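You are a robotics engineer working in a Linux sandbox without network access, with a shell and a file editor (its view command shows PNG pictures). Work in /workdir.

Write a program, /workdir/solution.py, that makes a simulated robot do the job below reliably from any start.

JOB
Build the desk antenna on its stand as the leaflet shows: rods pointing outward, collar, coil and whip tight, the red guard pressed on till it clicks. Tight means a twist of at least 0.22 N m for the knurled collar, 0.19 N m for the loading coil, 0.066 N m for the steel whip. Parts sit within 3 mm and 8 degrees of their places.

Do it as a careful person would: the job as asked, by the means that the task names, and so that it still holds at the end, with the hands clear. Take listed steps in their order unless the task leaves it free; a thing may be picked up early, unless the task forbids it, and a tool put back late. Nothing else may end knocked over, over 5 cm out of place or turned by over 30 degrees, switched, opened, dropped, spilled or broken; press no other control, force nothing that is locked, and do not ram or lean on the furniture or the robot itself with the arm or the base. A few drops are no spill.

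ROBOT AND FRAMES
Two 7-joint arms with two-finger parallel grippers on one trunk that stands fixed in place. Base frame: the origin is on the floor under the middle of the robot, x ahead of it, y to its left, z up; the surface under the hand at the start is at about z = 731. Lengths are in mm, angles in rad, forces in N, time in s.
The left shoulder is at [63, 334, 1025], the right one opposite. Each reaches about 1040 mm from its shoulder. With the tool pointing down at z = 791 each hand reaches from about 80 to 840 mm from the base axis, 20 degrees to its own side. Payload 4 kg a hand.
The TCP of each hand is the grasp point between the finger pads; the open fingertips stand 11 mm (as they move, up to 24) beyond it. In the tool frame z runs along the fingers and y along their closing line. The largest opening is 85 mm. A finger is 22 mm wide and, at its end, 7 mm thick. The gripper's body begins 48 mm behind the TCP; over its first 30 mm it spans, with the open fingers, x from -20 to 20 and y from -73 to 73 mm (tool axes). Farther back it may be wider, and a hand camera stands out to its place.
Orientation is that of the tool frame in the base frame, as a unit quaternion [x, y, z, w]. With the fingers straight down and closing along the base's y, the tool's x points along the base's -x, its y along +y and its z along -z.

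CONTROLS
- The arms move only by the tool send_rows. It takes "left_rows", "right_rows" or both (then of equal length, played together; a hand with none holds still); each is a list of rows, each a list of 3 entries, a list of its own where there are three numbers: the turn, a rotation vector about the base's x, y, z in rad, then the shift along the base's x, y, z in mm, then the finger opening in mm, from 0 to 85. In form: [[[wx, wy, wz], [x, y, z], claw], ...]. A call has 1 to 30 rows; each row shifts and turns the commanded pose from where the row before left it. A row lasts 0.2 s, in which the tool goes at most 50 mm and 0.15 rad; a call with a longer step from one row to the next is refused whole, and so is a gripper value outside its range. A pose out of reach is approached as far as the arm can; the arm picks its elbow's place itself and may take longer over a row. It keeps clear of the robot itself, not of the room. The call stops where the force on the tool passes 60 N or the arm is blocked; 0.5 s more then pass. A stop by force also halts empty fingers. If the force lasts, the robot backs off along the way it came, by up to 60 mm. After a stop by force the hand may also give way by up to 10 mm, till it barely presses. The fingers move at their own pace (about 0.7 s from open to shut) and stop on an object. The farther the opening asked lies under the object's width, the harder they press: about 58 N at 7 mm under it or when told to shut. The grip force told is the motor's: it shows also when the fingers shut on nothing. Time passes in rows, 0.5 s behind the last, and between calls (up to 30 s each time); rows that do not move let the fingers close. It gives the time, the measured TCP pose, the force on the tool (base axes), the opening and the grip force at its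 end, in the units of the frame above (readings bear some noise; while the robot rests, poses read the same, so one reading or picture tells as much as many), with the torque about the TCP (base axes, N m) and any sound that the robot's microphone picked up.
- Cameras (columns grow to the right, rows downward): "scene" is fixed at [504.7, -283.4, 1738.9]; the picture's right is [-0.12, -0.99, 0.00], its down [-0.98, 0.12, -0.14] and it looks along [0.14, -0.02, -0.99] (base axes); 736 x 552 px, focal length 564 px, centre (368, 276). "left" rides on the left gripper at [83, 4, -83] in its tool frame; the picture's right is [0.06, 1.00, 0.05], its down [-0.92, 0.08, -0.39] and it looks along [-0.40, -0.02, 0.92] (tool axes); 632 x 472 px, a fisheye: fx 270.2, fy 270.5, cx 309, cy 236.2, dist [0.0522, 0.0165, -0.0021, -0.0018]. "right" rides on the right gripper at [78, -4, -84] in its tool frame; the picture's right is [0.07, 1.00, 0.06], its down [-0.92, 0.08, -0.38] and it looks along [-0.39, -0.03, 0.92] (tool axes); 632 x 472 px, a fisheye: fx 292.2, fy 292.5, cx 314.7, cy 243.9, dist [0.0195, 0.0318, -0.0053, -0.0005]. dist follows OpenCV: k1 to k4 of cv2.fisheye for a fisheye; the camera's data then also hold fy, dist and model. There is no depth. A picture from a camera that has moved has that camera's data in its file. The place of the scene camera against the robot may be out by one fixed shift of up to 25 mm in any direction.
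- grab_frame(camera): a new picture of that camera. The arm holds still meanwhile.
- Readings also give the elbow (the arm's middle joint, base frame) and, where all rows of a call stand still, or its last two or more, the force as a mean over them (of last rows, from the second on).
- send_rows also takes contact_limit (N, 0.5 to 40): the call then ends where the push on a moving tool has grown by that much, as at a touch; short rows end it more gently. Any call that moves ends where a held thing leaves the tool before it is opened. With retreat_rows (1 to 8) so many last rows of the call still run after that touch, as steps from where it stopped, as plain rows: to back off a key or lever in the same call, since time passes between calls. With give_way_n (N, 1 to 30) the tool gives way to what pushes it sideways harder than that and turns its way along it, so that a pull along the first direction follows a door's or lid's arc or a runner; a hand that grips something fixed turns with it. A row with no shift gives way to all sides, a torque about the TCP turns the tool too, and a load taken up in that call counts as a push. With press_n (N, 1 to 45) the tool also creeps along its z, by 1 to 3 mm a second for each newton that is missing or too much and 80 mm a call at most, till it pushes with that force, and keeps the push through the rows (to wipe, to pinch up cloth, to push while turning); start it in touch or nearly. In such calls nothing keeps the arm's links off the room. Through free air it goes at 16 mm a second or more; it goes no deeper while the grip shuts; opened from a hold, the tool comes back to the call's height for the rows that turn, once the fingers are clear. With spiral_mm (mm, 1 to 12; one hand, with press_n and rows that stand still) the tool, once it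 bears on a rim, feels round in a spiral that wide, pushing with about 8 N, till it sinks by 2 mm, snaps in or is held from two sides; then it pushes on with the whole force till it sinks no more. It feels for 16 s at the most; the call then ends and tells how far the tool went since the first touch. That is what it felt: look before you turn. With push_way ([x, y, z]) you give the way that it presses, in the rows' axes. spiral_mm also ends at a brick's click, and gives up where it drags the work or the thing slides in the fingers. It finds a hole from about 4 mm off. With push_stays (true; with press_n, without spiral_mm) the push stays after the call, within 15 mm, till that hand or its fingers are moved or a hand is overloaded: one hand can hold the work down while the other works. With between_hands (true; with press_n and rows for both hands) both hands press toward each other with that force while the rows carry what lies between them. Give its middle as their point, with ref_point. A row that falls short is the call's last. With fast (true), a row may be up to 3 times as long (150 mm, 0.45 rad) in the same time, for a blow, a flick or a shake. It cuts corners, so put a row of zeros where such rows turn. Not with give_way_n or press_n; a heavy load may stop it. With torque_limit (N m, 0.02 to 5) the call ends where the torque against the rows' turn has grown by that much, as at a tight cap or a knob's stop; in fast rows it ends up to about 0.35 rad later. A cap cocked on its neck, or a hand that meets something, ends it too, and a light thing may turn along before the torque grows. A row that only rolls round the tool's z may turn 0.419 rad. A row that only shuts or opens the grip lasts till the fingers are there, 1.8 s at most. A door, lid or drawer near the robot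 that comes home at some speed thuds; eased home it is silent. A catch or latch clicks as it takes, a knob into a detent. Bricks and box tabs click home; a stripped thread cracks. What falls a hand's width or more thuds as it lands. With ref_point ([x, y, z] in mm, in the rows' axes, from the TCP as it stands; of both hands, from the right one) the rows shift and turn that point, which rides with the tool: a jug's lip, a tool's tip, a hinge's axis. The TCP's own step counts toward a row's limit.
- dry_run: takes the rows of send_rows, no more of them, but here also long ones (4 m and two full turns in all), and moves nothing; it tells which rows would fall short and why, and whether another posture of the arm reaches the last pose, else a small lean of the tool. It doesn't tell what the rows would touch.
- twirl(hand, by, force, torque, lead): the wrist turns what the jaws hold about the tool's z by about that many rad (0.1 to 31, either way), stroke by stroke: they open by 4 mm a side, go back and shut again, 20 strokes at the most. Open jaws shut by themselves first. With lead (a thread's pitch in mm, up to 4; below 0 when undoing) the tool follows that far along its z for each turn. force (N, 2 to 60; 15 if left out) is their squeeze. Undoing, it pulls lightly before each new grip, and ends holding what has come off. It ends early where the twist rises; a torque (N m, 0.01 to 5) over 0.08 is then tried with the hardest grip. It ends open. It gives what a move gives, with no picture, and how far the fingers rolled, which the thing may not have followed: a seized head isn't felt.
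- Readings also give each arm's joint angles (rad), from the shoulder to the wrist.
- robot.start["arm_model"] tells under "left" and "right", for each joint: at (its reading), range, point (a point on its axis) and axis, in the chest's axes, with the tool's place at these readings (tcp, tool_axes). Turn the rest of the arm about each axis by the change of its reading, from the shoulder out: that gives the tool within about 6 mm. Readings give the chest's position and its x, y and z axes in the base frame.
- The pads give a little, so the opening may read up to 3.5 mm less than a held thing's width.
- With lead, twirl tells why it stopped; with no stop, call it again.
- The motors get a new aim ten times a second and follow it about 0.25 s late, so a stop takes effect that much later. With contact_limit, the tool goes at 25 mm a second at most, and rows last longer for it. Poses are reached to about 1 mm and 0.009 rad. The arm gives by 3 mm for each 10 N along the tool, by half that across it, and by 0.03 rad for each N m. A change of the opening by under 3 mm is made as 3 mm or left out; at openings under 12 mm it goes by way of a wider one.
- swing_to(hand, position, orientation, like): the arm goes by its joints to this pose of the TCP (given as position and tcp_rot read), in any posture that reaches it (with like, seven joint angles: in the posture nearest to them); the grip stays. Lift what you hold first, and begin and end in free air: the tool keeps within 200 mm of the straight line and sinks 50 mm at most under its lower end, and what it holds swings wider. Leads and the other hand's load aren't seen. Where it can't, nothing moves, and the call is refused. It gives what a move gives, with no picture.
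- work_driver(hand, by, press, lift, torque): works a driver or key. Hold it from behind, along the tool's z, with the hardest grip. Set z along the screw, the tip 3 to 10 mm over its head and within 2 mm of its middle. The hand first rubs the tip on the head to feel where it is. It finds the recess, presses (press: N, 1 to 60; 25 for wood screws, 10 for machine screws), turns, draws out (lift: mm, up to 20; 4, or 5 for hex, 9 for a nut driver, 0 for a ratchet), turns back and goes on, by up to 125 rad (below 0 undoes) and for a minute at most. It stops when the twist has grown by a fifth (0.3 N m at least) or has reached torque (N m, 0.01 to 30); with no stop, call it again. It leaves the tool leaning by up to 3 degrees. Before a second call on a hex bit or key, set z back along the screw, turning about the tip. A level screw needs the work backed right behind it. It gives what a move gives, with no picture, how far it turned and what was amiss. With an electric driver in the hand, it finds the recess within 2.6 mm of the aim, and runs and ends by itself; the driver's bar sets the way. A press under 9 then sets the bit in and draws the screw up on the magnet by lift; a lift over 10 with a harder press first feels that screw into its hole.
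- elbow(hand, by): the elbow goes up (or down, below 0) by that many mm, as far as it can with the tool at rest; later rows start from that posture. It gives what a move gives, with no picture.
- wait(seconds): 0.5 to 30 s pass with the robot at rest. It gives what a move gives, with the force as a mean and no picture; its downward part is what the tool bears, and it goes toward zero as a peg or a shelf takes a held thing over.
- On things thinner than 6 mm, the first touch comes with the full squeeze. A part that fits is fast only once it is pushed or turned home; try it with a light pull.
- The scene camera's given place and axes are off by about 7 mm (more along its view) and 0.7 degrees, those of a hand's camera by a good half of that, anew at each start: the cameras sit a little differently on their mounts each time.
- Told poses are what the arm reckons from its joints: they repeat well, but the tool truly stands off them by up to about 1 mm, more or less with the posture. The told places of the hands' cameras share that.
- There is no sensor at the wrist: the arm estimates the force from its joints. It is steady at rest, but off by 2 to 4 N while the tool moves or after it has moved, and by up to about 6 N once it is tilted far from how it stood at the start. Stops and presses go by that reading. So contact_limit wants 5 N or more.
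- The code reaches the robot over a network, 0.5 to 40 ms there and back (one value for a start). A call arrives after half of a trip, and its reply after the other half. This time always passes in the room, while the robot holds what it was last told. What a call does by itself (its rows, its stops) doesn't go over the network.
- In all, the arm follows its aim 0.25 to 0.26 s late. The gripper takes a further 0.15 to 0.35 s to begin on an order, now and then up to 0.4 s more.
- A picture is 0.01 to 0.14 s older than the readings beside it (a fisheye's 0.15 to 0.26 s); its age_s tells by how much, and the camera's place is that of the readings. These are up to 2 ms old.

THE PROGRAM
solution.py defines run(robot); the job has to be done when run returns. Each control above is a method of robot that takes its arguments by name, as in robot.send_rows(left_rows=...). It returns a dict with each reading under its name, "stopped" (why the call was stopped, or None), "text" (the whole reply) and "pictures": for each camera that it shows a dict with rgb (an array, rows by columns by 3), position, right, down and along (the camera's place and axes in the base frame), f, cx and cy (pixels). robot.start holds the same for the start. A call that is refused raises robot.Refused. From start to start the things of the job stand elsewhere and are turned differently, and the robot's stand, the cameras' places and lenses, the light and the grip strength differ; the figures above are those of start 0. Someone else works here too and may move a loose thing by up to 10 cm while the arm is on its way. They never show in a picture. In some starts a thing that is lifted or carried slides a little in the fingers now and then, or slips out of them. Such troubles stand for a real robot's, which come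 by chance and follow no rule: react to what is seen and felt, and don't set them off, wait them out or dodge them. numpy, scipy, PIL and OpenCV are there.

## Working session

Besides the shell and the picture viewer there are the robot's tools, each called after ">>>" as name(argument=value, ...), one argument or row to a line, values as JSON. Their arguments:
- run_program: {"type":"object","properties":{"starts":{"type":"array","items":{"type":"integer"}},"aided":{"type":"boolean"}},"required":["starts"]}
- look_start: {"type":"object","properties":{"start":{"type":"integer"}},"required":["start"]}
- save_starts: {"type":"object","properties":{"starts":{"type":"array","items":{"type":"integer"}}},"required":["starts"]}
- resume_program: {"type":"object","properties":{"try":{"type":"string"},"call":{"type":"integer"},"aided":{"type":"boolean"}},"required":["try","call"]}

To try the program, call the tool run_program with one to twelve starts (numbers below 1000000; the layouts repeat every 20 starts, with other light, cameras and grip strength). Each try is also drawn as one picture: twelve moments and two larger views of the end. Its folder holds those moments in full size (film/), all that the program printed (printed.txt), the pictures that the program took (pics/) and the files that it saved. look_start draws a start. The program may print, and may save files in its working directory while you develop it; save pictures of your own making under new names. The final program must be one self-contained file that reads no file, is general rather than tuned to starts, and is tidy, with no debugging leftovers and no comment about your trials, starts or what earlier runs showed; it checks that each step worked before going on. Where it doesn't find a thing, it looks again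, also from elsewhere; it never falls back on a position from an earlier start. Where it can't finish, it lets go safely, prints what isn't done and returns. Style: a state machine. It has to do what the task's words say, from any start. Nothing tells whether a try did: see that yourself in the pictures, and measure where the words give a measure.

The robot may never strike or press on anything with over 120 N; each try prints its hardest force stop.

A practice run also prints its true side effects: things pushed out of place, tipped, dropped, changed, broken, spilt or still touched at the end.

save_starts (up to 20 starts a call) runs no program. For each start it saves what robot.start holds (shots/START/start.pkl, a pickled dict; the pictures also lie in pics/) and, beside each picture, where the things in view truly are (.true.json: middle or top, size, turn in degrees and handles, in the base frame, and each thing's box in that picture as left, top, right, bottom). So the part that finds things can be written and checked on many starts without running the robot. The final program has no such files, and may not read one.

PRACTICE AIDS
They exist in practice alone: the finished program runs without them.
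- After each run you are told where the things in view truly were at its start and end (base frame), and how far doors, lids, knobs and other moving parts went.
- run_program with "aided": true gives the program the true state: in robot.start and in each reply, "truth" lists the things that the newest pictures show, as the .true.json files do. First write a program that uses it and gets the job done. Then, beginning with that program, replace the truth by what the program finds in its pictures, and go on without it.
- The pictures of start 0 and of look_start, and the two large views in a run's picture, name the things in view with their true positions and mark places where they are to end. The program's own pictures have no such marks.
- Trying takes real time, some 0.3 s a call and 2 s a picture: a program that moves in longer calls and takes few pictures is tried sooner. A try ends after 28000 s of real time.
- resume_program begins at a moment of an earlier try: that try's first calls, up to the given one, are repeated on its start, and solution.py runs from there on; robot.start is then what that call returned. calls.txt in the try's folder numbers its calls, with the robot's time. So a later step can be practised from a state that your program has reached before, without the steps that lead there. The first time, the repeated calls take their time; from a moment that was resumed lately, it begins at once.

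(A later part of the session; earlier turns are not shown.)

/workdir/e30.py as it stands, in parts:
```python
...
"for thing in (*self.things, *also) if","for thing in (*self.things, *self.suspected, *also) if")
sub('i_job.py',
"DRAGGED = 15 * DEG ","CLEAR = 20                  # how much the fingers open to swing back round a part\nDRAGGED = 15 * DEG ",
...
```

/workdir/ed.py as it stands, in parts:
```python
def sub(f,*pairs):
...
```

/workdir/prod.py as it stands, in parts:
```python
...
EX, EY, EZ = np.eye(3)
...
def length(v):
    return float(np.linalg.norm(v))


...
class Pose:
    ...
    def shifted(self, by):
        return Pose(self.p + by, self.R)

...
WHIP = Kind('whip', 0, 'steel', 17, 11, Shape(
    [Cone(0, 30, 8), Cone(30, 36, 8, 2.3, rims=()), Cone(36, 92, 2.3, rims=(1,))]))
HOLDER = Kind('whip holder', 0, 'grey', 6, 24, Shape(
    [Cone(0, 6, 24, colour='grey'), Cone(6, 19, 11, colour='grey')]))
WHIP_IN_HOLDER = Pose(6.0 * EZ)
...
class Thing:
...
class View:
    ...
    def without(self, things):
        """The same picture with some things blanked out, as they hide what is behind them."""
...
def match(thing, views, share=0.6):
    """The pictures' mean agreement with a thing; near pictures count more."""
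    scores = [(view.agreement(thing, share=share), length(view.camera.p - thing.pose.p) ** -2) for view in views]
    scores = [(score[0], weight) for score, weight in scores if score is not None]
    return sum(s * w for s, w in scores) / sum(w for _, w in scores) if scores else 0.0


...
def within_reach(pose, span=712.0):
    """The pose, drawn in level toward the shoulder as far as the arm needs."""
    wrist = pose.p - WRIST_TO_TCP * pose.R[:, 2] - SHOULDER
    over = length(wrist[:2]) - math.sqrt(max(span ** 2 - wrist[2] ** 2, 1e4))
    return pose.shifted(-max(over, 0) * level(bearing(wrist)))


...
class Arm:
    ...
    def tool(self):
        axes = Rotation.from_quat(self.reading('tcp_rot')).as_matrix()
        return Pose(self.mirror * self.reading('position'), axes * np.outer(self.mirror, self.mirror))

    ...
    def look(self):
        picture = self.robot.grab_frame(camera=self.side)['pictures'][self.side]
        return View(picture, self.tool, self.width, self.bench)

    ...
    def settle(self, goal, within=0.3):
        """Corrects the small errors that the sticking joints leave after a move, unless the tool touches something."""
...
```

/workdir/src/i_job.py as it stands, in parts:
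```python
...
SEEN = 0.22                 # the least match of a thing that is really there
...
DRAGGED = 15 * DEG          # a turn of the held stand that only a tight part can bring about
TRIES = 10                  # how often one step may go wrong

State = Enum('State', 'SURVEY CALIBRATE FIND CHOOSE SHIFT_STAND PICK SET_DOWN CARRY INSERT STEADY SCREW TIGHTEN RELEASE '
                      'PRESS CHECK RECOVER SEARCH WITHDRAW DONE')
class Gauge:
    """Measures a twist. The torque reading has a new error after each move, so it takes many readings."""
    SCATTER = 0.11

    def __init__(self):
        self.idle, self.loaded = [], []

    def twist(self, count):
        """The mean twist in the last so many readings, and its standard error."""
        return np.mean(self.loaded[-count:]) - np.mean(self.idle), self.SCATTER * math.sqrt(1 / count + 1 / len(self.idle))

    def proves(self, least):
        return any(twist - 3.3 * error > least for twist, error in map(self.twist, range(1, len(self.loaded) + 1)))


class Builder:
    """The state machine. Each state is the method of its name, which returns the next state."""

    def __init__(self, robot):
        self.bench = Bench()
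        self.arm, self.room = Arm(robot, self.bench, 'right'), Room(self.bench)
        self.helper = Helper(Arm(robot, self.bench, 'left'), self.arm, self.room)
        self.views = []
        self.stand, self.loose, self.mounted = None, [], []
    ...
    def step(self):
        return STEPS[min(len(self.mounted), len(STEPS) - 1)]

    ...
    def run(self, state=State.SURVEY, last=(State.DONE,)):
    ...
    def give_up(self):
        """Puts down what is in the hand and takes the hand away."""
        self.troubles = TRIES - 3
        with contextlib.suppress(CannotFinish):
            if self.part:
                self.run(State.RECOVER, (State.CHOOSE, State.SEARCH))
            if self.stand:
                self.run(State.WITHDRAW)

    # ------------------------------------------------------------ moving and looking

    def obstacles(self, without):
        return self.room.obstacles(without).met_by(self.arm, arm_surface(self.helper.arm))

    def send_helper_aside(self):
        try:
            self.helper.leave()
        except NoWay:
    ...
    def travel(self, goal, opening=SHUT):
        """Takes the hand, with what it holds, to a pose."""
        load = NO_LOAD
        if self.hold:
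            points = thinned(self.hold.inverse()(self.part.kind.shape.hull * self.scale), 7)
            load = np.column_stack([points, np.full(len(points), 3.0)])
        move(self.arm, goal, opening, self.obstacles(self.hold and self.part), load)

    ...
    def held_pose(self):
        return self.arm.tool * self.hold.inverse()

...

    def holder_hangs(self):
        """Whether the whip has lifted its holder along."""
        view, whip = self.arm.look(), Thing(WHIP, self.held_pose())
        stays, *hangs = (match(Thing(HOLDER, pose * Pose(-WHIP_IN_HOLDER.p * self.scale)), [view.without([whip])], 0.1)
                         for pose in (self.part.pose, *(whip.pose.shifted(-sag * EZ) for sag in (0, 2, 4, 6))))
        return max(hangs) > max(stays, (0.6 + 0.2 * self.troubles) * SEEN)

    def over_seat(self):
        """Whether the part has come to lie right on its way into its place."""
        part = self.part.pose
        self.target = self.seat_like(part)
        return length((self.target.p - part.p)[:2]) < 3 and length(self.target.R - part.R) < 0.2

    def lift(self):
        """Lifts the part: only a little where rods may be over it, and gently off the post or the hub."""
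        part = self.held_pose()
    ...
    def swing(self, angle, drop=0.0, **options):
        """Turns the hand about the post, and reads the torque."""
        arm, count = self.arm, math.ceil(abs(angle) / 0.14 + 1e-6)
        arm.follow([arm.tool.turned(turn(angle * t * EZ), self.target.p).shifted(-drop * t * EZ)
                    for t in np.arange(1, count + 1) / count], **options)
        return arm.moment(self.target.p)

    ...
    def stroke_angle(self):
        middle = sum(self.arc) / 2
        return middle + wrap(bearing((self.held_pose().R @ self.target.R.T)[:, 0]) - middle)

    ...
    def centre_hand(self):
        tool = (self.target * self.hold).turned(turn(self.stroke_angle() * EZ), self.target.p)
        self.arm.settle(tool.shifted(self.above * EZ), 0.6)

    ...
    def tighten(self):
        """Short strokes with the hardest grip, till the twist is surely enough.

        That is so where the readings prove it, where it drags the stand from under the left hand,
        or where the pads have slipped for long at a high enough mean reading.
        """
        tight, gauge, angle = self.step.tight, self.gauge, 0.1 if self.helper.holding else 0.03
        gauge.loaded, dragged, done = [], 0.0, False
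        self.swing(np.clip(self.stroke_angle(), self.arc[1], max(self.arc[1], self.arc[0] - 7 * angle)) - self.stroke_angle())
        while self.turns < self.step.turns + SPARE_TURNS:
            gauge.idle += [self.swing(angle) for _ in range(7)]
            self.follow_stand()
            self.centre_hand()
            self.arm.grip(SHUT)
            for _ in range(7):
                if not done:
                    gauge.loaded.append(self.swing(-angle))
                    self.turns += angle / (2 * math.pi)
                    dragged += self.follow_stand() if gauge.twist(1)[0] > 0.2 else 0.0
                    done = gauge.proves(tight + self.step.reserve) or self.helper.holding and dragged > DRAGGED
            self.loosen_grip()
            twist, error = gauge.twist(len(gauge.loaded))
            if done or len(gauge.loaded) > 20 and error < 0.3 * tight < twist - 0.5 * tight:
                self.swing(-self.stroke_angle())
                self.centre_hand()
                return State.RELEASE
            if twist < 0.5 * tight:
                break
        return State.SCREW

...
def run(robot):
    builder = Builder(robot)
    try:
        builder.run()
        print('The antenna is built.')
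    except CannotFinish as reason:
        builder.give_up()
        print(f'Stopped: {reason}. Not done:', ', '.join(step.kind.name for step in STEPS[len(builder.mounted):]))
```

View /workdir/v/o.png

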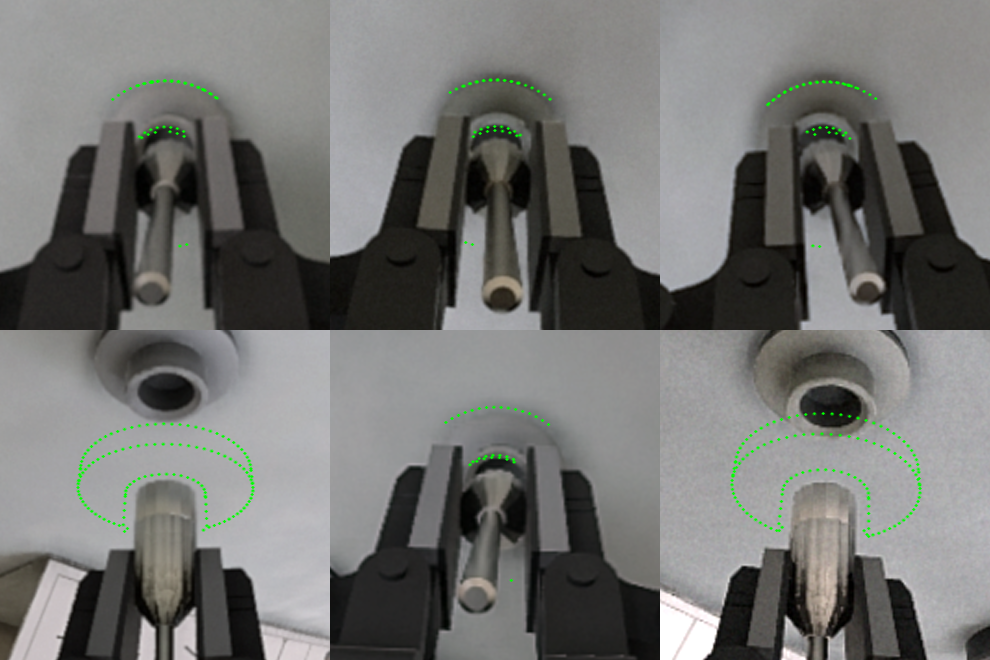

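```bash
cd /workdir && cat > e31.py <<'E'
from ed import sub
sub('i_job.py',
('    def holder_hangs(self):','    def over_seat(self):'),
'''    def holder_hangs(self):
        """Whether the whip has lifted its holder along. It may only look so from right over the holder's place."""
        lifted = self.arm.tool
        beside = max((lifted.shifted(side * lifted.R[:, 1]) for side in (-40, 40)),
                     key=lambda tool: length(tool.p - self.stand.pose.p))
        for following in (within_reach(beside), lifted):
            view, whip = self.arm.look(), Thing(WHIP, self.held_pose())
            holders = [Thing(HOLDER, whip.pose * Pose(-WHIP_IN_HOLDER.p * self.scale - sag * EZ)) for sag in (0, 2, 4, 6)]
            if max(match(holder, [view.without([whip])], 0.1) for holder in holders) < (0.6 + 0.2 * self.troubles) * SEEN:
                return False
            self.travel(following)
        self.arm.settle(lifted, 0.6)
        return True

''')
E
cat ed.py; python3 e31.py; grep -n -A18 "def holder_hangs" src/i_job.py; cat src/g_room.py
```

```text
def sub(f,*pairs):
    f='/workdir/src/'+f if '/' not in f else f; s=open(f).read()
    for a,b in zip(pairs[::2],pairs[1::2]):
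        if isinstance(a,tuple):
            assert s.count(a[0])==1,(s.count(a[0]),a[0]); i=s.index(a[0]); j=s.index(a[1],i+1) if a[1] else len(s); s=s[:i]+b+s[j:]
        else:
            assert s.count(a)==1,(s.count(a),a); s=s.replace(a,b)
    open(f,'w').write(s)
437:    def holder_hangs(self):
438-        """Whether the whip has lifted its holder along. It may only look so from right over the holder's place."""
439-        lifted = self.arm.tool
440-        beside = max((lifted.shifted(side * lifted.R[:, 1]) for side in (-40, 40)),
441-                     key=lambda tool: length(tool.p - self.stand.pose.p))
442-        for following in (within_reach(beside), lifted):
443-            view, whip = self.arm.look(), Thing(WHIP, self.held_pose())
444-            holders = [Thing(HOLDER, whip.pose * Pose(-WHIP_IN_HOLDER.p * self.scale - sag * EZ)) for sag in (0, 2, 4, 6)]
445-            if max(match(holder, [view.without([whip])], 0.1) for holder in holders) < (0.6 + 0.2 * self.troubles) * SEEN:
446-                return False
447-            self.travel(following)
448-        self.arm.settle(lifted, 0.6)
449-        return True
450-
451-    def over_seat(self):
452-        """Whether the part has come to lie right on its way into its place."""
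453-        part = self.part.pose
454-        self.target = self.seat_like(part)
455-        return length((self.target.p - part.p)[:2]) < 3 and length(self.target.R - part.R) < 0.2

# ---------------------------------------------------------------- keeping clear

def spheres(boxes, margin):
    """Rows of x, y, z and radius that fill boxes, with their corners."""
    rows = []
    for box in boxes:
        radius = (box.high - box.low).min() / 2
        ticks = [np.linspace(low + radius, high - radius, math.ceil((high - low) / radius - 1.01))
                 for low, high in zip(box.low, box.high)]
        rows += [[*centre, radius + margin] for centre in itertools.product(*ticks)]
        rows += [[*corner, margin] for corner in box.lattice((), 1)]
    return np.array(rows)


HAND_BODY = np.vstack([
    spheres([Box([-19, -70, -86], [19, 70, -48])], 1.0),
    spheres([Box([-55, -18, -125], [-30, 18, -85]), Box([62, -16, -140], [100, 16, -82]),
             Box([38, -47, -172], [78, 47, -138])], 5.0),
    [[0, 0, -115, 48], [0, 0, -150, 52], *([0, 0, -z, 60] for z in (190, 230, 270, 310))]])
NO_LOAD = np.zeros((0, 4))
MARGINS = (5, 0.15), (0.8, 0.15), (1.2, 0.025)     # gaps to keep at the ends of a way, and how they grow along it


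def arm_surface(arm):
    """Points all round an arm and its hand as they stand, in the base frame."""
    joints = SHOULDER, arm.mirror * arm.reading('elbow'), arm.tool(-WRIST_TO_TCP * EZ)
    centres = np.vstack([np.linspace(joints[0], joints[1], 9), np.linspace(joints[1], joints[2], 8), arm.tool(HAND_BODY[:, :3])])
    radii = np.concatenate([np.full(17, 60.0), HAND_BODY[:, 3]]) + 8
    ways = unit(np.array([way for way in itertools.product((-3, -1, 1, 3), repeat=3) if 3 in np.abs(way)]))
    return thinned((centres + radii[:, None] * ways[:, None]).reshape(-1, 3), 12) * arm.mirror


class Obstacles:
    def __init__(self, points, table):
        self.tree, self.table = cKDTree(points, leafsize=32, balanced_tree=False, compact_nodes=False), table

    def met_by(self, arm, *more):
        """The obstacles, with some more sets of points, as an arm has them."""
        return Obstacles(np.vstack([self.tree.data, *more]) * arm.mirror, self.table)

    def gaps(self, centres, radii):
        """The gaps, up to 30 mm, of some sets of spheres."""
        gaps = np.full(centres.shape[:2], 30.0)
        for size in np.unique(np.ceil(radii / 20)):
            chosen = np.ceil(radii / 20) == size
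            gaps[:, chosen] = self.tree.query(centres[:, chosen], distance_upper_bound=20 * size + 30)[0] - radii[chosen]
        return np.minimum(gaps, 30.0)

    def clearances(self, tools, openings, load=NO_LOAD, airborne=False):
        """The gaps that all parts of the arm, the hand and its load keep at each tool pose, with the fingers within some openings."""
        p, R = stacked(tools)
        openings = np.linspace(np.min(openings), np.max(openings), 1 + math.ceil((np.ptp(openings) - 2) / 30))
        balls = np.vstack([HAND_BODY, *(spheres(finger_boxes(opening), 0.5) for opening in openings), load])
        centres = p[:, None] + balls[:, :3] @ R.transpose(0, 2, 1)
        wrists = p - WRIST_TO_TCP * R[:, :, 2]
        elbows, _, unlikely = postures(tools)
        swings = np.clip(unlikely.argmin(0) + [[-1], [2]], 0, len(elbows) - 1)
        forearm = np.stack([wrists + t * (elbow - wrists) for elbow in elbows[swings, range(len(p))] for t in (0.2, 0.4, 0.6)], 1)
        heights = centres[..., 2] - balls[:, 3] - self.table
        if not airborne:
            heights[:, len(HAND_BODY):] = np.inf
        return np.column_stack([np.minimum(self.gaps(centres, balls[:, 3]), heights), self.gaps(forearm, np.full(6, 60.0)).min(1)])

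    def clearance(self, tools, openings, airborne=False):
        return self.clearances(tools, openings, airborne=airborne).min(1)


class Room:
    """What stands on the table: the known things, and a height map of everything else."""
    CELL = 4.0

    def __init__(self, bench):
        self.bench, self.things = bench, []
        self.suspected = []         # where a lost part may stick up
        self.grid = np.dstack(np.meshgrid(np.arange(100, 1200, self.CELL), np.arange(-1200, 450, self.CELL), indexing='ij'))
        self.bare = np.zeros(self.grid.shape[:2], bool)
        self.clutter = np.zeros((0, 3))

    def surface(self, thing):
        return thing.pose(thing.kind.shape.hull * self.bench.scale)

    def at_height(self, cells, height):
        return np.column_stack([self.grid[cells], np.zeros(cells.sum()) + self.bench.table + height])

    def distance_to(self, points):
        """How far each cell is from the nearest of some points, seen from above."""
        free = np.ones(self.bare.shape, np.uint8)
        cells = np.round((points[:, :2] - self.grid[0, 0]) / self.CELL).astype(int)
        free[tuple(np.clip(cells, 0, np.array(free.shape) - 1).T)] = 0
        return self.CELL * cv2.distanceTransform(free, cv2.DIST_L2, 5)

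    def carve(self, views):
        """Maps the unknown things: space is free where some picture shows bare table through it."""
        def hidden(cells, height):
            cells = cells.copy()
            for view in views:
                if cells.any():
                    cells[cells] = sample(view.bare, view.project(self.at_height(cells, height))) == 0
            return cells

        taken = hidden(np.ones_like(self.bare), 2)
        known = np.vstack([self.surface(thing)[thing.kind.shape.hull[:, 0] < thing.kind.size + 6] for thing in self.things])
        taken = ndimage.binary_opening(taken & (self.distance_to(known) > 10), np.ones((3, 3)), border_value=1)
        self.bare = ~taken
        taken = ndimage.binary_erosion(taken, border_value=1)
        taken &= ~np.logical_and.accumulate(taken, 0)            # the floor before the table's edge
        limit = self.height_limit(taken, views)
        layers = []
        for height in np.arange(4, 330, 6.0):
            above = hidden(taken, height + 14) & (limit > height + 6)
            layers.append(self.at_height(taken & ~(above & ndimage.binary_erosion(taken, border_value=1)), height))
            taken = above
        self.clutter = np.vstack(layers)

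    def height_limit(self, taken, views):
        """Things on the table are low, but for the white leaflets that lean back at its far side."""
        back = np.logical_and.accumulate(taken[::-1], 0)[::-1]
        depth = self.CELL * np.cumsum(back, 0)
        points = self.at_height(back, 10)
        light, seen = np.zeros((2, len(points)))
        for view in views:
            pixels = view.project(points)
            weight = sample(view.clear, pixels) * unit(view.camera.p - points)[:, 2] ** 8
            light, seen = light + weight * (sample(view.rgb, pixels).min(1) > 0.6 * TABLE_GREY), seen + weight
        dark = np.zeros(back.shape, np.float32)
        dark[back] = light < 0.5 * seen
        dark = ndimage.maximum_filter(ndimage.uniform_filter(dark, 7) > 0.6, 9)
        slope = 12 + 1.55 * ndimage.maximum_filter(depth, (1, 11))
        return np.where(back, np.maximum(slope, 105 * dark), 105)

    def obstacles(self, *without, also=()):
        things = [thing for thing in (*self.things, *self.suspected, *also) if thing not in without]
        things += [Thing(ROD, rod.pose * Pose(np.zeros(3), turn(play * 3 * DEG))) for play in (EY, -EY, EZ, -EZ)
                   for rod in things if rod.kind is ROD and rod.pose.p[2] > self.bench.table + 50]
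        return Obstacles(np.vstack([self.clutter, np.zeros((1, 3)), *map(self.surface, things)]), self.bench.table)

    def free_spots(self, thing, site, count):
        """Roomy places within easy reach, and off the stand's site, to put a thing down; the handiest first."""
        others = np.vstack([self.surface(other) for other in self.things if other is not thing])
        room = np.minimum(self.distance_to(others), self.distance_to(self.at_height(~self.bare, 0)))
        room -= thing.kind.shape.radius
        reach, to_stand, to_thing = (np.linalg.norm(self.grid - p[:2], axis=2) for p in (SHOULDER, site, thing.pose.p))
        cost = (excess(room, 70, 10) + excess(reach, 560, 690) + excess(reach, 420, 300) + excess(to_stand, 250, 170)
                + to_thing / 100 + to_stand / 200)
        spots = []
        while len(spots) < count and np.isfinite(cost.min()):
            spot = self.grid[np.unravel_index(cost.argmin(), cost.shape)]
            cost[np.linalg.norm(self.grid - spot, axis=2) < 70] = np.inf
            spots.append(np.array([*spot, 0]))
        return spots

    def best_slide(self, stand, movable):
        """A straight slide of the stand to a roomy place that both hands reach; only movable things may be in its way."""
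        foot, scale, others = stand.pose.p, self.bench.scale, self.obstacles(stand, *movable).tree.data
        room = self.distance_to(others) - 60 * scale
        cells = [(foot[:2] + share * (self.grid - foot[:2]) - self.grid[0, 0]) / self.CELL for share in np.linspace(0.2, 1, 12)]
        narrowest = np.min([sample(room, at[..., ::-1]) for at in cells], 0)
        left, right, far = (np.linalg.norm(self.grid - p[:2], axis=2) for p in (LEFT_SHOULDER, SHOULDER, foot))
        cost = (excess(narrowest, 20, 4) + excess(room, 120, 65) + excess(left, 940, 1025) + excess(right, 420, 330)
                + excess(right, 640, 700) + far / 50 + 3 * (far > 42))
        best = self.grid[np.unravel_index(cost.argmin(), cost.shape)]
        return np.array([*(best - foot[:2]), 0]) * np.isfinite(cost.min())


def routes(start, spin, goal, step):
    """Ways from one tool pose to another, the lowest first: up, across, and down. The hand turns on top, or all along."""
    turns = np.array([[spin, *lean_of(start)], [spin_of(goal), *lean_of(goal)]])
    span = max(712.0, *(length(pose.p - WRIST_TO_TCP * pose.R[:, 2] - SHOULDER) + 0.01 for pose in (start, goal)))
    across = length((goal.p - start.p)[:2])
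    climb = goal.p[2] - start.p[2]
    options = [(rise, 0, short) for rise in (0, 30, 70) for short in (130, 210) if rise < climb and short < across]
    options += [(max(climb, 0) + rise, max(-climb, 0) + rise, across) for rise in (0, 25, 55, 90, 130, 180, 240, 310)]
    for all_along, (first, last, short) in itertools.product((False, True), options):
        turning_point = goal.p + (start.p - goal.p) * short / (across + 1e-9)
        corners = np.array([start.p, start.p + first * EZ, [*turning_point[:2], start.p[2] + first],
                            [*turning_point[:2], goal.p[2] + last], goal.p + last * EZ, goal.p])
        legs = np.linalg.norm(np.diff(corners, axis=0), axis=1)
        shares = np.cumsum([0, all_along * legs[0], legs[1], legs[2], legs[3] + 1, all_along * legs[4]])
        states = np.hstack([corners, turns[0] + np.outer(shares / shares[-1], turns[1] - turns[0])])
        path = [start]
        for a, b in zip(states, states[1:]):
            count = math.ceil(max(length((b - a)[:3]) / step, length((b - a)[3:]) / 0.11) - 1e-3)
            for state in np.linspace(a, b, count + 1)[1:]:
                path += straight(path[-1], within_reach(Pose(state[:3], hand(state[3], state[4:])), span), 49)
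        yield path[1:] or [goal]


def free_way(arm, goal, opening, obstacles, load=NO_LOAD):
    """The lowest way to a pose that is free and within the arm's reach; it is slow where it is narrow.

    Only what is close to something at an end of the way may come as close near that end.
    """
    start, openings = arm.tool, (arm.width, arm.width if len(load) else opening)
    ends = obstacles.clearances([start, goal], openings, load, True) - 0.5

    def spare(poses, margin):
        gaps = obstacles.clearances(poses, openings, load, True)
        apart = [[[length((pose.p - end.p)[:2]) + 40 * length(pose.R - end.R)] for end in (start, goal)] for pose in poses]
        needed = np.minimum(np.minimum(ends, margin[0]) + margin[1] * np.array(apart), 12 + margin[0]).min(1)
        return gaps.min(1), (gaps - needed).min()

    def beside(end, margin):
        """The nearest pose by an end of the way from which the hand can go straight up."""
        sides = [-end.R[:, 2], *(level(way * DEG) + 0.1 * EZ for way in range(0, 360, 20))]
        for far, side in [(0, EZ), *itertools.product((15, 30, 50, 80, 130), sides)]:
            via = end.shifted(far * side)
            poses = [*straight(end, via, 7), *straight(via, via.shifted(200 * EZ), 7)]
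            if spare([within_reach(pose, 730) for pose in poses], margin)[1] >= 0:
                return within_reach(via, 730)
        return end

    def ways(margin):
        step = 32 if len(load) else 48
        yield from routes(start, arm.spin, goal, step)
        first, last = beside(start, margin), beside(goal, margin)
        for route in routes(first, arm.spin, last, step):
            yield [*straight(start, first, step), *route, *straight(last, goal, step)]

    for margin, bend in itertools.product(MARGINS, (0.25, 0)):
        for path in ways(margin):
            bends = least_bend(*postures([start, *path])[1:])
            if bends.min() < min(bend, 0.8 * bends[0], 0.8 * bends[-1]):
                continue
            gaps, left = spare([start, *path], margin)
            legs = list(zip([start, *path], path, np.minimum(gaps[1:], gaps[:-1]) < 29))
            narrows = [start, *(pose for a, b, narrow in legs if narrow for pose in straight(a, b, 7, 0.05))]
            if left >= 0 and spare(narrows, margin)[1] >= 0 and arm.can_follow(path):
                return [pose for a, b, narrow in legs for pose in straight(a, b, 17 if narrow else 49)]
    raise NoWay('no free way for the arm')


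def move(arm, goal, opening, obstacles, load=NO_LOAD):
    """Takes an arm to a pose on a free way, and once more if it is flipped on the way or before."""
    def go(pose):
        path = free_way(arm, pose, opening, obstacles, load)
        arm.asked = opening
        arm.follow(path, rest=2)

    if not len(load) and arm.asked != opening and obstacles.clearance([arm.tool], (arm.width, opening), airborne=True) > 3:
        arm.grip(opening)
    try:
        go(goal)
    except NoWay:
        if not arm.flipped:
            raise
    if arm.flipped:
        with contextlib.suppress(NoWay):
            go(within_reach(Pose(np.array([*arm.tool.p[:2], obstacles.table + 400]), arm.tool.R)))
            arm.unflip()
        go(goal)


class Helper:
    """The left arm. It waits aside, and presses on the stand's foot so that the stand does not turn along."""
    ASIDE = Pose(np.array([470.0, -440.0, 1080.0]), hand(-10 * DEG, -15 * DEG * EY))
    PUSH = 30               # in N
    REACH = 1005            # how far from its shoulder the stand may be
    APPROACH = range(120, -1, -20)

    def __init__(self, arm, other_arm, room):
        self.arm, self.other_arm, self.room = arm, other_arm, room
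        self.way_back = []

    @property
    def holding(self):
        return bool(self.way_back) and self.arm.force[2] > self.PUSH / 3

    def approaches(self, stand, obstacles):
        """Ways for the fingertips in under the rods and onto the foot, the best first."""
        scale, options = self.room.bench.scale, []
        for way, lean, roll in itertools.product(range(-60, 151, 6), (50, 60, 70), (0, -30, 30, -60, 60)):
            inward = level(way * DEG)
            R = hand((way + roll) * DEG, lean * DEG * np.cross(inward, EZ))
            corner = R @ [-11, -np.sign(round(R[2, 1], 3)) * 7.5, fingertip(SHUT)]
            over = Pose(stand.pose.p * self.arm.mirror + scale * (22 * EZ - 41 * inward) + 6 * EZ - corner, R)
            options.append([over.shifted(-back * R[:, 2]) for back in self.APPROACH])
        costs = np.maximum(*(strain([poses[i] for poses in options], -0.5) for i in (0, -1)))
        for i in np.flatnonzero(np.isfinite(costs)):
            costs[i] += 2 * excess(obstacles.clearance(options[i], SHUT).min(), 16, 3)
        return [options[i] for i in np.argsort(costs)[:40:4] if np.isfinite(costs[i])]

    def hold(self, stand):
        arm = self.arm
        other_hand = [stand.pose.p + radius * Cone.ring(radius, 10) + (height + 120 * self.room.bench.scale) * EZ
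                      for radius, height in ((35, 0), (55, 35), (80, 65), (110, 100), (110, 130), (110, 170))]
        post = [thing for thing in self.room.things if thing.kind in (STAND, SLEEVE)]
        obstacles = self.room.obstacles(*post).met_by(arm, arm_surface(self.other_arm), *other_hand)
        for approach in self.approaches(stand, obstacles):
            with contextlib.suppress(NoWay):
                path = free_way(arm, approach[0], SHUT, obstacles) + approach
                if arm.can_follow(path):
                    self.way_back, arm.asked = path[::-1], SHUT
                    arm.follow(path[:-1])
                    arm.settle(path[-1], 1.5)
                    self.press()
                    return

    def press(self):
        """The push leans toward the shoulder, or the stretched arm would shove the stand away."""
        arm = self.arm
        way = unit(0.4 * level(bearing(SHOULDER - arm.tool.p)) - EZ) * arm.mirror
        for _ in range(3):
            if self.way_back and not self.holding:
                arm.stay(6, press_n=self.PUSH, push_way=way.tolist(), push_stays=True)

    def leave(self):
        """Backs out from under the rods and goes aside, the way it came if that is still free."""
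        arm, count = self.arm, len(self.APPROACH)
        under, beyond, self.way_back = self.way_back[:count], self.way_back[count:], []
        if length(arm.tool.p - self.ASIDE.p) < 30:
            return
        obstacles = self.room.obstacles().met_by(arm, arm_surface(self.other_arm))
        apart = [length(pose.p - arm.tool.p) for pose in under]
        if min(apart, default=np.inf) < 40:
            arm.lift_off()
            arm.follow(under[np.argmin(apart):] + beyond * int(obstacles.clearance(beyond, SHUT).min() > 5))
        move(arm, self.ASIDE, SHUT, obstacles)
```

```bash
cd /workdir && cat > e32.py <<'E'
from ed import sub
sub('i_job.py',
('    def proves(self, least):','class Builder:'),
'''    def surest(self):
        """The twist and its error over those last readings that give the highest lower bound."""
        return max(map(self.twist, range(1, len(self.loaded) + 1)), key=lambda pair: pair[0] - self.DOUBT * pair[1])

    def proves(self, least):
        twist, error = self.surest()
        return twist - self.DOUBT * error > least


''',
'    SCATTER = 0.11\n','    SCATTER = 0.11          # of one reading, in N m\n    DOUBT = 3.3             # by how many standard errors a twist may be overrated\n',
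'''                self.swing(-self.stroke_angle())
                self.centre_hand()
                return State.RELEASE''','''                print('{}: twisted with {:.2f} +- {:.2f} N m'.format(self.step.kind.name, *gauge.surest()))
                self.swing(-self.stroke_angle())
                self.centre_hand()
                return State.RELEASE''',
('        self.troubles = TRIES - 3','    # ------------------------------------------------------------ moving and looking'),
'''        for state in [State.RECOVER] * bool(self.part) + [State.WITHDRAW] * bool(self.stand):
            self.troubles = TRIES - 3
            with contextlib.suppress(*FAILURES):
                self.run(state, (State.CHOOSE, State.SEARCH, State.DONE))

''',
'    except CannotFinish as reason:','    except FAILURES as reason:',
"TRIES = 10                  # how often one step may go wrong\n",
"TRIES = 10                  # how often one step may go wrong\nFAILURES = CannotFinish, ValueError, IndexError, cv2.error      # the last ones where a picture gives nothing to work on\n")
E
python3 e32.py && ./build.sh final && cat src/a_head.py src/b_shapes.py src/d_sight.py
```

```text
"""Builds the desk antenna on its stand.

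The right hand finds, fetches and mounts the parts; the left one holds the stand down while they are screwed tight.
The parts are found by fitting solid models to pictures of the hand camera, whose mounting is first calibrated on
the stand. A part that cannot be mounted as it lies is first stood up or put in a roomier place, and the stand is
slid a little where the hands could not work at it otherwise. A part that gets lost is searched for.

Lengths are in mm, and angles in rad unless they are multiplied by DEG.
"""
import contextlib
import copy
import itertools
import math
from dataclasses import dataclass, field, replace
from enum import Enum
from functools import cached_property

import cv2
import numpy as np
from scipy import ndimage
from scipy.spatial import cKDTree
from scipy.spatial.transform import Rotation

DEG = math.pi / 180
EX, EY, EZ = np.eye(3)


# ---------------------------------------------------------------- geometry

def turn(vector):
    """Rotation matrix of a rotation vector."""
    return cv2.Rodrigues(np.asarray(vector, float))[0]


def turn_vector(matrix):
    return Rotation.from_matrix(matrix).as_rotvec()


def unit(v):
    return v / (np.linalg.norm(v, axis=-1, keepdims=True) + 1e-12)


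def length(v):
    return float(np.linalg.norm(v))


def thinned(points, spacing):
    return points[np.unique(np.round(points / spacing), axis=0, return_index=True)[1]]


def wrap(angle, period=2 * math.pi):
    return (angle + period / 2) % period - period / 2


def level(angle):
    """Horizontal unit vector."""
    return np.array([math.cos(angle), math.sin(angle), 0.0])


def bearing(v):
    return math.atan2(v[1], v[0])


def angle_between(a, b):
    return math.atan2(length(np.cross(a, b)), float(a @ b))


def turn_onto(a, b):
    """The smallest rotation that takes direction a to direction b."""
    return turn(unit(np.cross(a, b)) * angle_between(a, b))


@dataclass(frozen=True, eq=False)
class Pose:
    p: np.ndarray
    R: np.ndarray = field(default_factory=lambda: np.eye(3))

    def __call__(self, points):
        return np.asarray(points) @ self.R.T + self.p

    def __mul__(self, other):
        return Pose(self(other.p), self.R @ other.R)

    def inverse(self):
        return Pose(-self.p @ self.R, self.R.T)

    def shifted(self, by):
        return Pose(self.p + by, self.R)

    def turned(self, matrix, about):
        return Pose(about + matrix @ (self.p - about), matrix @ self.R)


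# ---------------------------------------------------------------- solid models

class Cone:
    """A cylinder or frustum along the z axis of its frame."""

    def __init__(self, z0, z1, r0, r1=None, colour=None, rims=(0, 1), frame=Pose(np.zeros(3))):
        self.z = np.array([z0, z1], float)
        self.r = np.array([r0, r0 if r1 is None else r1], float)
        self.colour, self.rims, self.frame = colour, rims, frame
        self.slope = (self.r[1] - self.r[0]) / (z1 - z0)

    def holds(self, points, margin):
        x, y, z = np.moveaxis((points - self.frame.p) @ self.frame.R, -1, 0)
        radius = self.r[0] + self.slope * (z - self.z[0]) + margin
        return (z > self.z[0] - margin) & (z < self.z[1] + margin) & (x * x + y * y < radius ** 2)

    @staticmethod
    def ring(radius, step):
        a = np.linspace(0, 2 * math.pi, max(8, 4 * round(math.pi * radius / step / 2)), endpoint=False)
        return np.stack([np.cos(a), np.sin(a), 0 * a], 1)

    def creases(self, step):
        for end in self.rims:
            out = self.ring(self.r[end], step)
            yield self.frame(out * self.r[end] + EZ * self.z[end]), np.cross(EZ, out) @ self.frame.R.T

    def outlines(self, eye, step):
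        eye = (eye - self.frame.p) @ self.frame.R
        cosine = (self.r[0] + self.slope * (eye[2] - self.z[0])) / (math.hypot(*eye[:2]) + 1e-9)
        count = int((self.z[1] - self.z[0]) / step)
        if abs(cosine) < 0.98 and count:
            for side in (-1, 1):
                out = level(bearing(eye) + side * math.acos(cosine))
                a, b = self.frame(np.outer(self.r, out) + np.outer(self.z, EZ))
                yield a + np.outer((np.arange(count) + 0.5) / count, b - a), np.tile(unit(b - a), (count, 1))

    def skin(self, step):
        for t in np.linspace(0.05, 0.95, int((self.z[1] - self.z[0]) / step) + 2):
            z, r = self.z @ [1 - t, t], self.r @ [1 - t, t]
            out = self.ring(r, step)
            yield self.frame(out * r + EZ * z), unit(out - EZ * self.slope) @ self.frame.R.T
        for end, sign in ((0, -1), (1, 1)):
            for r in np.arange(self.r[end] - 1.2, 0, -step):
                out = self.ring(r, step)
                yield self.frame(out * r + EZ * self.z[end]), np.tile(sign * self.frame.R[:, 2], (len(out), 1))


class Box:
    def __init__(self, low, high, colour=None, sharp=True):
        self.low, self.high = np.minimum(low, high).astype(float), np.maximum(low, high).astype(float)
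        self.colour, self.sharp = colour, sharp

    def holds(self, points, margin):
        return ((points > self.low - margin) & (points < self.high + margin)).all(-1)

    def ticks(self, axis, step):
        count = max(2, int((self.high[axis] - self.low[axis]) / step))
        return np.linspace(self.low[axis] + 1.5, self.high[axis] - 1.5, count)

    def lattice(self, free, step):
        ticks = [self.ticks(i, step) if i in free else [self.low[i], self.high[i]] for i in range(3)]
        return np.stack(np.meshgrid(*ticks), -1).reshape(-1, 3)

    def creases(self, step):
        for axis in range(3 * self.sharp):
            points = self.lattice([axis], step)
            yield points, np.tile(np.eye(3)[axis], (len(points), 1))

    def outlines(self, eye, step):
        return ()

    def skin(self, step):
        for axis in range(3):
            points = self.lattice({0, 1, 2} - {axis}, step)
            yield points, np.outer(np.where(points[:, axis] > self.low[axis], 1.0, -1.0), np.eye(3)[axis])


def joined(pairs):
    pairs = list(pairs)
    return tuple(np.concatenate(column) for column in zip(*pairs))


class Shape:
    """Solids less cavities, at the nominal size."""

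    def __init__(self, solids, cavities=(), step=2.0):
        self.solids, self.cavities, self.step = solids, cavities, step
        points, along = joined(pair for s in (*solids, *cavities) for pair in s.creases(step))
        real = ~self.hollow(points, -0.3)
        self.creases = points[real], along[real]
        points, normals, colours = joined((p, n, np.full(len(p), s.colour or '', 'U8'))
                                          for s in solids for p, n in s.skin(1.5 * step))
        real = ~self.hollow(points, 0.3) & ~self.holds(points + 0.3 * normals, 0)
        self.skin, self.normals, self.colours = points[real], normals[real], colours[real]
        self.hull = np.vstack([self.skin, self.creases[0]])
        self.low, self.high = self.hull.min(0), self.hull.max(0)
        self.middle = (self.low + self.high) / 2
        self.radius = float(np.linalg.norm(self.hull - self.middle, axis=1).max())
        self.marks = np.cumsum(0.7 * 1.1 ** np.arange(40))
        self.marks = self.marks[self.marks < 2 * self.radius]

    def hollow(self, points, margin):
        inside = np.zeros(points.shape[:-1], bool)
        for cavity in self.cavities:
            inside |= cavity.holds(points, margin)
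        return inside

    def holds(self, points, margin):
        return np.any([s.holds(points, margin) for s in self.solids], 0) & ~self.hollow(points, 0.01 - margin)

    def in_sight(self, points, eye):
        rays = points[:, None] + unit(eye - points)[:, None] * self.marks[:, None]
        return ~self.holds(rays, -0.08).any(1)

    def edges(self, eye):
        """Points and directions of the edges that show from the eye."""
        points, along = joined([self.creases, *(pair for s in self.solids for pair in s.outlines(eye, self.step))])
        seen = self.in_sight(points, eye)
        return points[seen], along[seen]

    def faces(self, eye, count=80):
        """Some coloured surface points that show from the eye, with their colours."""
        chosen = np.flatnonzero(((unit(eye - self.skin) * self.normals).sum(1) > 0.45) & (self.colours != ''))
        chosen = chosen[::len(chosen) // count + 1]
        chosen = chosen[self.in_sight(self.skin[chosen], eye)]
        return self.skin[chosen], self.colours[chosen]



# ---------------------------------------------------------------- pictures

TABLE_GREY = 160.0                      # pictures are balanced so that the table has this grey
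BENCH_X, BENCH_Y = (250, 960), (-1050, 170)


def within_bench(x, y):
    return (x > BENCH_X[0]) & (x < BENCH_X[1]) & (y > BENCH_Y[0]) & (y < BENCH_Y[1])


def fingertip(opening):
    """How far the fingertips stand beyond the TCP."""
    return 24 - 57 * (1 - math.sqrt(1 - ((opening / 2 - 6) / 57) ** 2))


def finger_boxes(opening):
    tip, half = fingertip(opening), opening / 2
    for side in (-1, 1):
        yield Box([-11, side * half, tip - 38], [11, side * (half + 7.5), tip])
        yield Box([-11, side * half, tip - 38], [11, side * (half + 14), tip - 7])
        yield Box([-19, side * half, tip - 52], [19, side * (half + 32), tip - 34])


@dataclass
class Bench:
    """What has to be measured before anything can be placed."""
    mount: Pose = Pose(np.zeros(3))     # the camera's true pose against its told one
    table: float = 735.0
    scale: float = 1.0


def sample(image, pixels):
    """An image's values between its pixels, for any array of them."""
    count = pixels.size // 2
    grid = np.zeros((count // 256 + 1, 256, 2), np.float32)
    grid.reshape(-1, 2)[:count] = pixels.reshape(-1, 2)
    values = cv2.remap(image, grid, None, cv2.INTER_LINEAR, borderMode=cv2.BORDER_REPLICATE)
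    return values.reshape(-1, *image.shape[2:])[:count].reshape(pixels.shape[:-1] + image.shape[2:])


def grain_of(rgb):
    """The direction of a picture's edges as a doubled angle, of length 0 (none) to 1 (sharp)."""
    soft = cv2.GaussianBlur(rgb, (0, 0), 0.6)
    dx, dy = (cv2.Sobel(soft, cv2.CV_32F, i, 1 - i, scale=1 / 8) for i in (1, 0))
    doubled = np.dstack([(dx * dx - dy * dy).sum(2), 2 * (dx * dy).sum(2)])
    power = (dx * dx + dy * dy).sum(2)
    return doubled / (0.5 * power + 0.5 * cv2.dilate(power, np.ones((3, 3))) + 60)[..., None]


class View:
    """A picture of the hand's fisheye camera."""

    def __init__(self, picture, tool, opening, bench):
        self.told = Pose(np.array(picture['position'], float),
                         np.array([picture['right'], picture['down'], picture['along']], float).T)
        self.tool, self.opening, self.bench = tool, opening, bench
        self.focal = np.array([picture['f'], picture['fy']])
        self.centre = np.array([picture['cx'], picture['cy']])
        self.bend = np.r_[np.array(picture['dist'])[::-1], 1.0]
        self.rgb = np.asarray(picture['rgb'], np.float32)
        self.masked_for = None
        black = np.linalg.norm(np.argwhere(self.rgb[:100].max(-1) < 6)[:, ::-1] - self.centre, axis=1)
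        self.lens_radius = int(np.percentile(np.r_[black[black > 290], 340], 2))
        self.rgb *= TABLE_GREY / self.table_colour()

    def table_colour(self):
        pixels = np.argwhere(self.clear[::8, ::8])[:, ::-1] * 8
        x, y, _ = self.on_level(pixels, self.bench.table).T
        colours = self.rgb[pixels[:, 1], pixels[:, 0]]
        inside = within_bench(x, y)
        colours = colours[inside] if inside.sum() > 100 else colours
        brightness = colours.sum(1)
        return np.median(colours[brightness > 0.6 * np.percentile(brightness, 70)], 0) + 1e-3

    def on_level(self, pixels, z):
        rays, origin = self.rays(pixels), self.camera.p
        return origin + rays * (z - origin[2]) / np.minimum(rays[..., 2:], -1e-3)

    @property
    def camera(self):
        return self.told * self.bench.mount

    def project(self, points):
        camera = self.camera
        v = (points - camera.p) @ camera.R
        r = np.hypot(v[..., 0], v[..., 1]) + 1e-9
        angle = np.minimum(np.arctan2(r, v[..., 2]), 1.6)
        return self.centre + self.focal * v[..., :2] * (angle * np.polyval(self.bend, angle ** 2) / r)[..., None]

    def rays(self, pixels):
        v = (pixels - self.centre) / self.focal
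        r = np.linalg.norm(v, axis=-1, keepdims=True) + 1e-9
        table = np.linspace(0, 1.6, 200)
        angle = np.interp(r, table * np.polyval(self.bend, table ** 2), table)
        return np.concatenate([v / r * np.sin(angle), np.cos(angle)], -1) @ self.camera.R.T

    @property
    def clear(self):
        """1 where the room shows, 0 on the fingers and beyond the lens's circle."""
        if self.masked_for is not self.bench.mount:
            self.masked_for = self.bench.mount
            mask = np.zeros(self.rgb.shape[:2], np.uint8)
            cv2.circle(mask, tuple(map(int, self.centre)), self.lens_radius, 1, -1)
            for box in (*finger_boxes(self.opening), Box([-20, -75, -75], [20, 0, -48]), Box([-20, 0, -75], [20, 75, -48])):
                outline = self.project(self.tool(np.vstack([joined(box.creases(6))[0], box.lattice((), 1)])))
                cv2.fillConvexPoly(mask, cv2.convexHull(outline.astype(np.int32)), 0)
            self.mask = cv2.erode(mask, np.ones((9, 9), np.uint8), borderValue=0)
        return self.mask

    def without(self, things):
        """The same picture with some things blanked out, as they hide what is behind them."""
        mask = self.clear.copy()
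        for thing in things:
            for solid in thing.kind.shape.solids:
                outline = self.project(thing.pose(joined(solid.skin(4))[0] * self.bench.scale))
                outline = cv2.convexHull(np.round(outline).astype(np.int32))
                cv2.fillConvexPoly(mask, outline, 0)
                cv2.polylines(mask, [outline], True, 0, 5)
        other = copy.copy(self)
        other.mask = mask
        return other

    def eye(self, thing):
        """The camera's place in the frame of a thing's model."""
        return thing.pose.inverse()(self.camera.p) / self.bench.scale

    def edges(self, thing):
        """A thing's visible edges: points in the room, their pixels, and the normals there."""
        points, along = thing.kind.shape.edges(self.eye(thing))
        points = thing.pose(points * self.bench.scale)
        pixels = self.project(points)
        tangents = self.project(points + 0.1 * along @ thing.pose.R.T) - pixels
        keep = sample(self.clear, pixels) > 0
        return points[keep], pixels[keep], unit(tangents[keep])[:, ::-1] * [1, -1]

    def contrast(self, pixels, normals, offsets):
        """The strength of the picture's edges across the normals, at offsets along them."""
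        spots = pixels[:, None] + normals[:, None] * offsets[:, None]
        across, beside = 0.6 * normals[:, None], normals[:, None, ::-1] * [1, -1]
        ahead = sum(sample(self.rgb, spots + across + k * beside) for k in (-1, 0, 1)) / 3
        behind = sum(sample(self.rgb, spots - across + k * beside) for k in (-1, 0, 1)) / 3
        return np.linalg.norm(ahead - behind, axis=-1)

    def nearest_edges(self, pixels, normals, reach):
        """Offsets along the normals to the picture's edges, and how much each counts."""
        offsets = np.arange(-math.ceil(2 * reach) - 1, math.ceil(2 * reach) + 2) / 2
        strength = self.contrast(pixels, normals, offsets)
        before, here, after = strength[:, :-2], strength[:, 1:-1], strength[:, 2:]
        merit = (here >= before) * (here > after) * here ** 0.7 * np.exp(-(offsets[1:-1] / reach) ** 2)
        best = np.arange(len(pixels)), merit.argmax(1)
        a, b, c = before[best], here[best], after[best]
        offset = offsets[1:-1][best[1]] + np.clip(0.25 * (c - a) / (2 * b - a - c + 1e-6), -0.5, 0.5)
        return offset, (merit[best] > 0) * b ** 2 / (b ** 2 + 25 ** 2)

    @cached_property
    def grain(self):
        return grain_of(self.rgb)

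    @cached_property
    def bare(self):
        """1 where the picture shows the bare table: the wide, smooth, grey area."""
        shade = np.log(cv2.GaussianBlur(self.rgb, (0, 0), 1.0) + 12)
        slope = np.sqrt(sum((cv2.Sobel(shade, cv2.CV_32F, i, 1 - i, scale=1 / 8) ** 2).mean(2) for i in (0, 1)))
        plain = (np.ptp(shade, axis=2) < 0.14) & (self.rgb.max(2) > 0.55 * TABLE_GREY) & (self.clear > 0)
        smooth = cv2.erode((plain & (slope < 0.022)).astype(np.uint8), np.ones((5, 5), np.uint8))
        count, labels = cv2.connectedComponents(smooth, connectivity=4)
        pixels = np.argwhere(smooth[::4, ::4]) * 4
        x, y, _ = self.on_level(pixels[:, ::-1], self.bench.table).T
        areas = 16 * np.bincount(labels[tuple(pixels[within_bench(x, y)].T)], minlength=count)
        return cv2.dilate((areas > 9000)[labels].astype(np.uint8), np.ones((5, 5), np.uint8))

    def agreement(self, thing, shifts=np.zeros((1, 2)), share=0.6):
        """How well the picture shows the thing, for each shift in pixels; None if less than a share of it is in view."""
        shape, eye = thing.kind.shape, self.eye(thing)
        if sample(self.clear, self.project(thing.pose(shape.skin[::9] * self.bench.scale))).mean() < share:
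            return None
        _, pixels, normals = self.edges(thing)
        if len(pixels) < 8:
            return None
        doubled = np.stack([normals[:, 0] ** 2 - normals[:, 1] ** 2, 2 * normals[:, 0] * normals[:, 1]], 1)
        score = np.maximum((sample(self.grain, pixels + shifts[:, None]) * doubled).sum(2).mean(1), 0)
        points, colours = shape.faces(eye)
        pixels = self.project(thing.pose(points * self.bench.scale))
        clear = sample(self.clear, pixels) > 0
        for colour in set(colours[clear]):
            chosen = clear & (colours == colour)
            seen = sample(self.rgb, pixels[chosen] + shifts[:, None])
            score *= (likeness(colour, seen).mean(1) + 0.02) ** (0.7 * chosen.sum() / clear.sum())
        return score


def ramp(value, zero, one):
    return np.clip((value - zero) / (one - zero), 0, 1)


HUES = {'yellow': (78, 25), 'copper': (45, 30), 'wound': (36, 40), 'red': (8, 45), 'blue': (-140, 50)}


def likeness(colour, rgb):
    """How far balanced pixels are of a named colour, from 0 to 1."""
    red, green, blue = np.moveaxis(np.log(rgb + 12), -1, 0)
    chroma, value = np.hypot(red - green, green - blue), rgb.max(-1) / TABLE_GREY
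    if colour in HUES:
        hue, spread = HUES[colour]
        off = wrap(np.arctan2(green - blue, red - green) - hue * DEG) / (spread * DEG)
        return ramp(chroma, 0.15, 0.45) * np.exp(-off ** 4)
    shade = {'black': ramp(value, 0.75, 0.5), 'grey': ramp(value, 0.25, 0.45) * ramp(value, 1.05, 0.8),
             'pale': ramp(value, 0.4, 1.0), 'steel': ramp(red - blue + ramp(value, 1.2, 3), 0.02, 0.08) * ramp(value, 0.3, 0.55)}
    return ramp(chroma, 0.4, 0.2) * shade[colour]


# ---------------------------------------------------------------- fitting models to pictures

ON_TABLE = np.eye(6)[[0, 1, 5]]     # freedoms as rows of shift and turn
UPRIGHT = np.eye(6)[[0, 1, 2, 5]]
ANYHOW = np.eye(6)
SPINNING = np.eye(6)[[5]]
COARSE, FINE = (8, 5, 3, 2, 1.5), (3, 2, 1.5)


def edge_terms(view, thing, reach):
    """Edge points, the pixels that each moves by per mm, the pixels it should move by, and weights."""
    points, pixels, normals = view.edges(thing)
    if len(points) < 8:
        return None
    offsets, weights = view.nearest_edges(pixels, normals, reach)
    rates = np.stack([((view.project(points + 0.05 * e) - pixels) * normals).sum(1) / 0.05 for e in np.eye(3)], 1)
    return points, rates, offsets, weights


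def robust_step(jacobian, offsets, weights, reach, stiffness):
    step = np.zeros(jacobian.shape[1])
    for width in np.geomspace(reach, max(0.2 * reach, 0.45), 5):
        w = weights / (1 + ((offsets - jacobian @ step) / width) ** 2) ** 2
        step = np.linalg.solve((jacobian.T * w) @ jacobian + np.diag(stiffness), (jacobian.T * w) @ offsets)
    return step


def twist_rates(points, rates, about):
    return np.hstack([rates, np.cross(points - about, rates)])


def moved(pose, twist, about):
    return pose.turned(turn(twist[3:]), about).shifted(twist[:3])


def fit_together(things, sights, freedoms, reaches, about=None):
    """Moves things as one body, within some freedoms, till their edges lie on those of their pictures."""
    stiffness = 0.1 + 30 * np.linalg.norm(freedoms[:, 3:], axis=1)
    for reach in reaches:
        terms = [edge_terms(view, thing, reach) for thing, views in zip(things, sights) for view in views]
        if any(terms):
            points, rates, offsets, weights = joined(filter(None, terms))
            pivot = points.mean(0) if about is None else about
            step = robust_step(twist_rates(points, rates, pivot) @ freedoms.T, offsets, weights, reach, stiffness)
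            for thing in things:
                thing.pose = moved(thing.pose, step @ freedoms, pivot)


def fit(thing, views, freedoms, reaches=COARSE, about=None):
    fit_together([thing], [views], freedoms, reaches, about)
    return thing


def calibrate(bench, things, views, reaches, mount=True):
    """Fits the camera's mounting, the table's height, the kit's size and the things' places together."""
    stiffness = np.r_[[0.2] * 3, [2e4] * 3, 0.1, 1e3, np.tile([0.1, 0.1, 30], len(things))]
    stiffness[:6] += 0 if mount else 1e12
    for reach in reaches:
        blocks = [(np.zeros((1, len(stiffness))), np.zeros(1), np.zeros(1))]
        for view in views:
            camera = view.camera
            for i, thing in enumerate(things):
                terms = edge_terms(view, thing, reach)
                if terms:
                    points, rates, offsets, weights = terms
                    rows = np.zeros((len(points), len(stiffness)))
                    rows[:, :6] = -twist_rates(points, rates, camera.p) @ np.kron(np.eye(2), camera.R)
                    rows[:, 6] = rates[:, 2]
                    rows[:, 7] = (rates * (points - thing.pose.p)).sum(1) / bench.scale
                    rows[:, 7] += rates[:, 2] * (thing.pose.p[2] - bench.table) / bench.scale
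                    rows[:, 8 + 3 * i:11 + 3 * i] = twist_rates(points, rates, thing.pose.p) @ ON_TABLE.T
                    blocks.append((rows, offsets, weights))
        step = robust_step(*joined(blocks), reach, stiffness)
        for thing, own in zip(things, step[8:].reshape(-1, 3)):
            rise = step[6] + step[7] * (thing.pose.p[2] - bench.table) / bench.scale
            thing.pose = moved(thing.pose, own @ ON_TABLE, thing.pose.p).shifted(rise * EZ)
        bench.mount = bench.mount * Pose(step[:3], turn(step[3:6]))
        bench.table += step[6]
        bench.scale += step[7]
```

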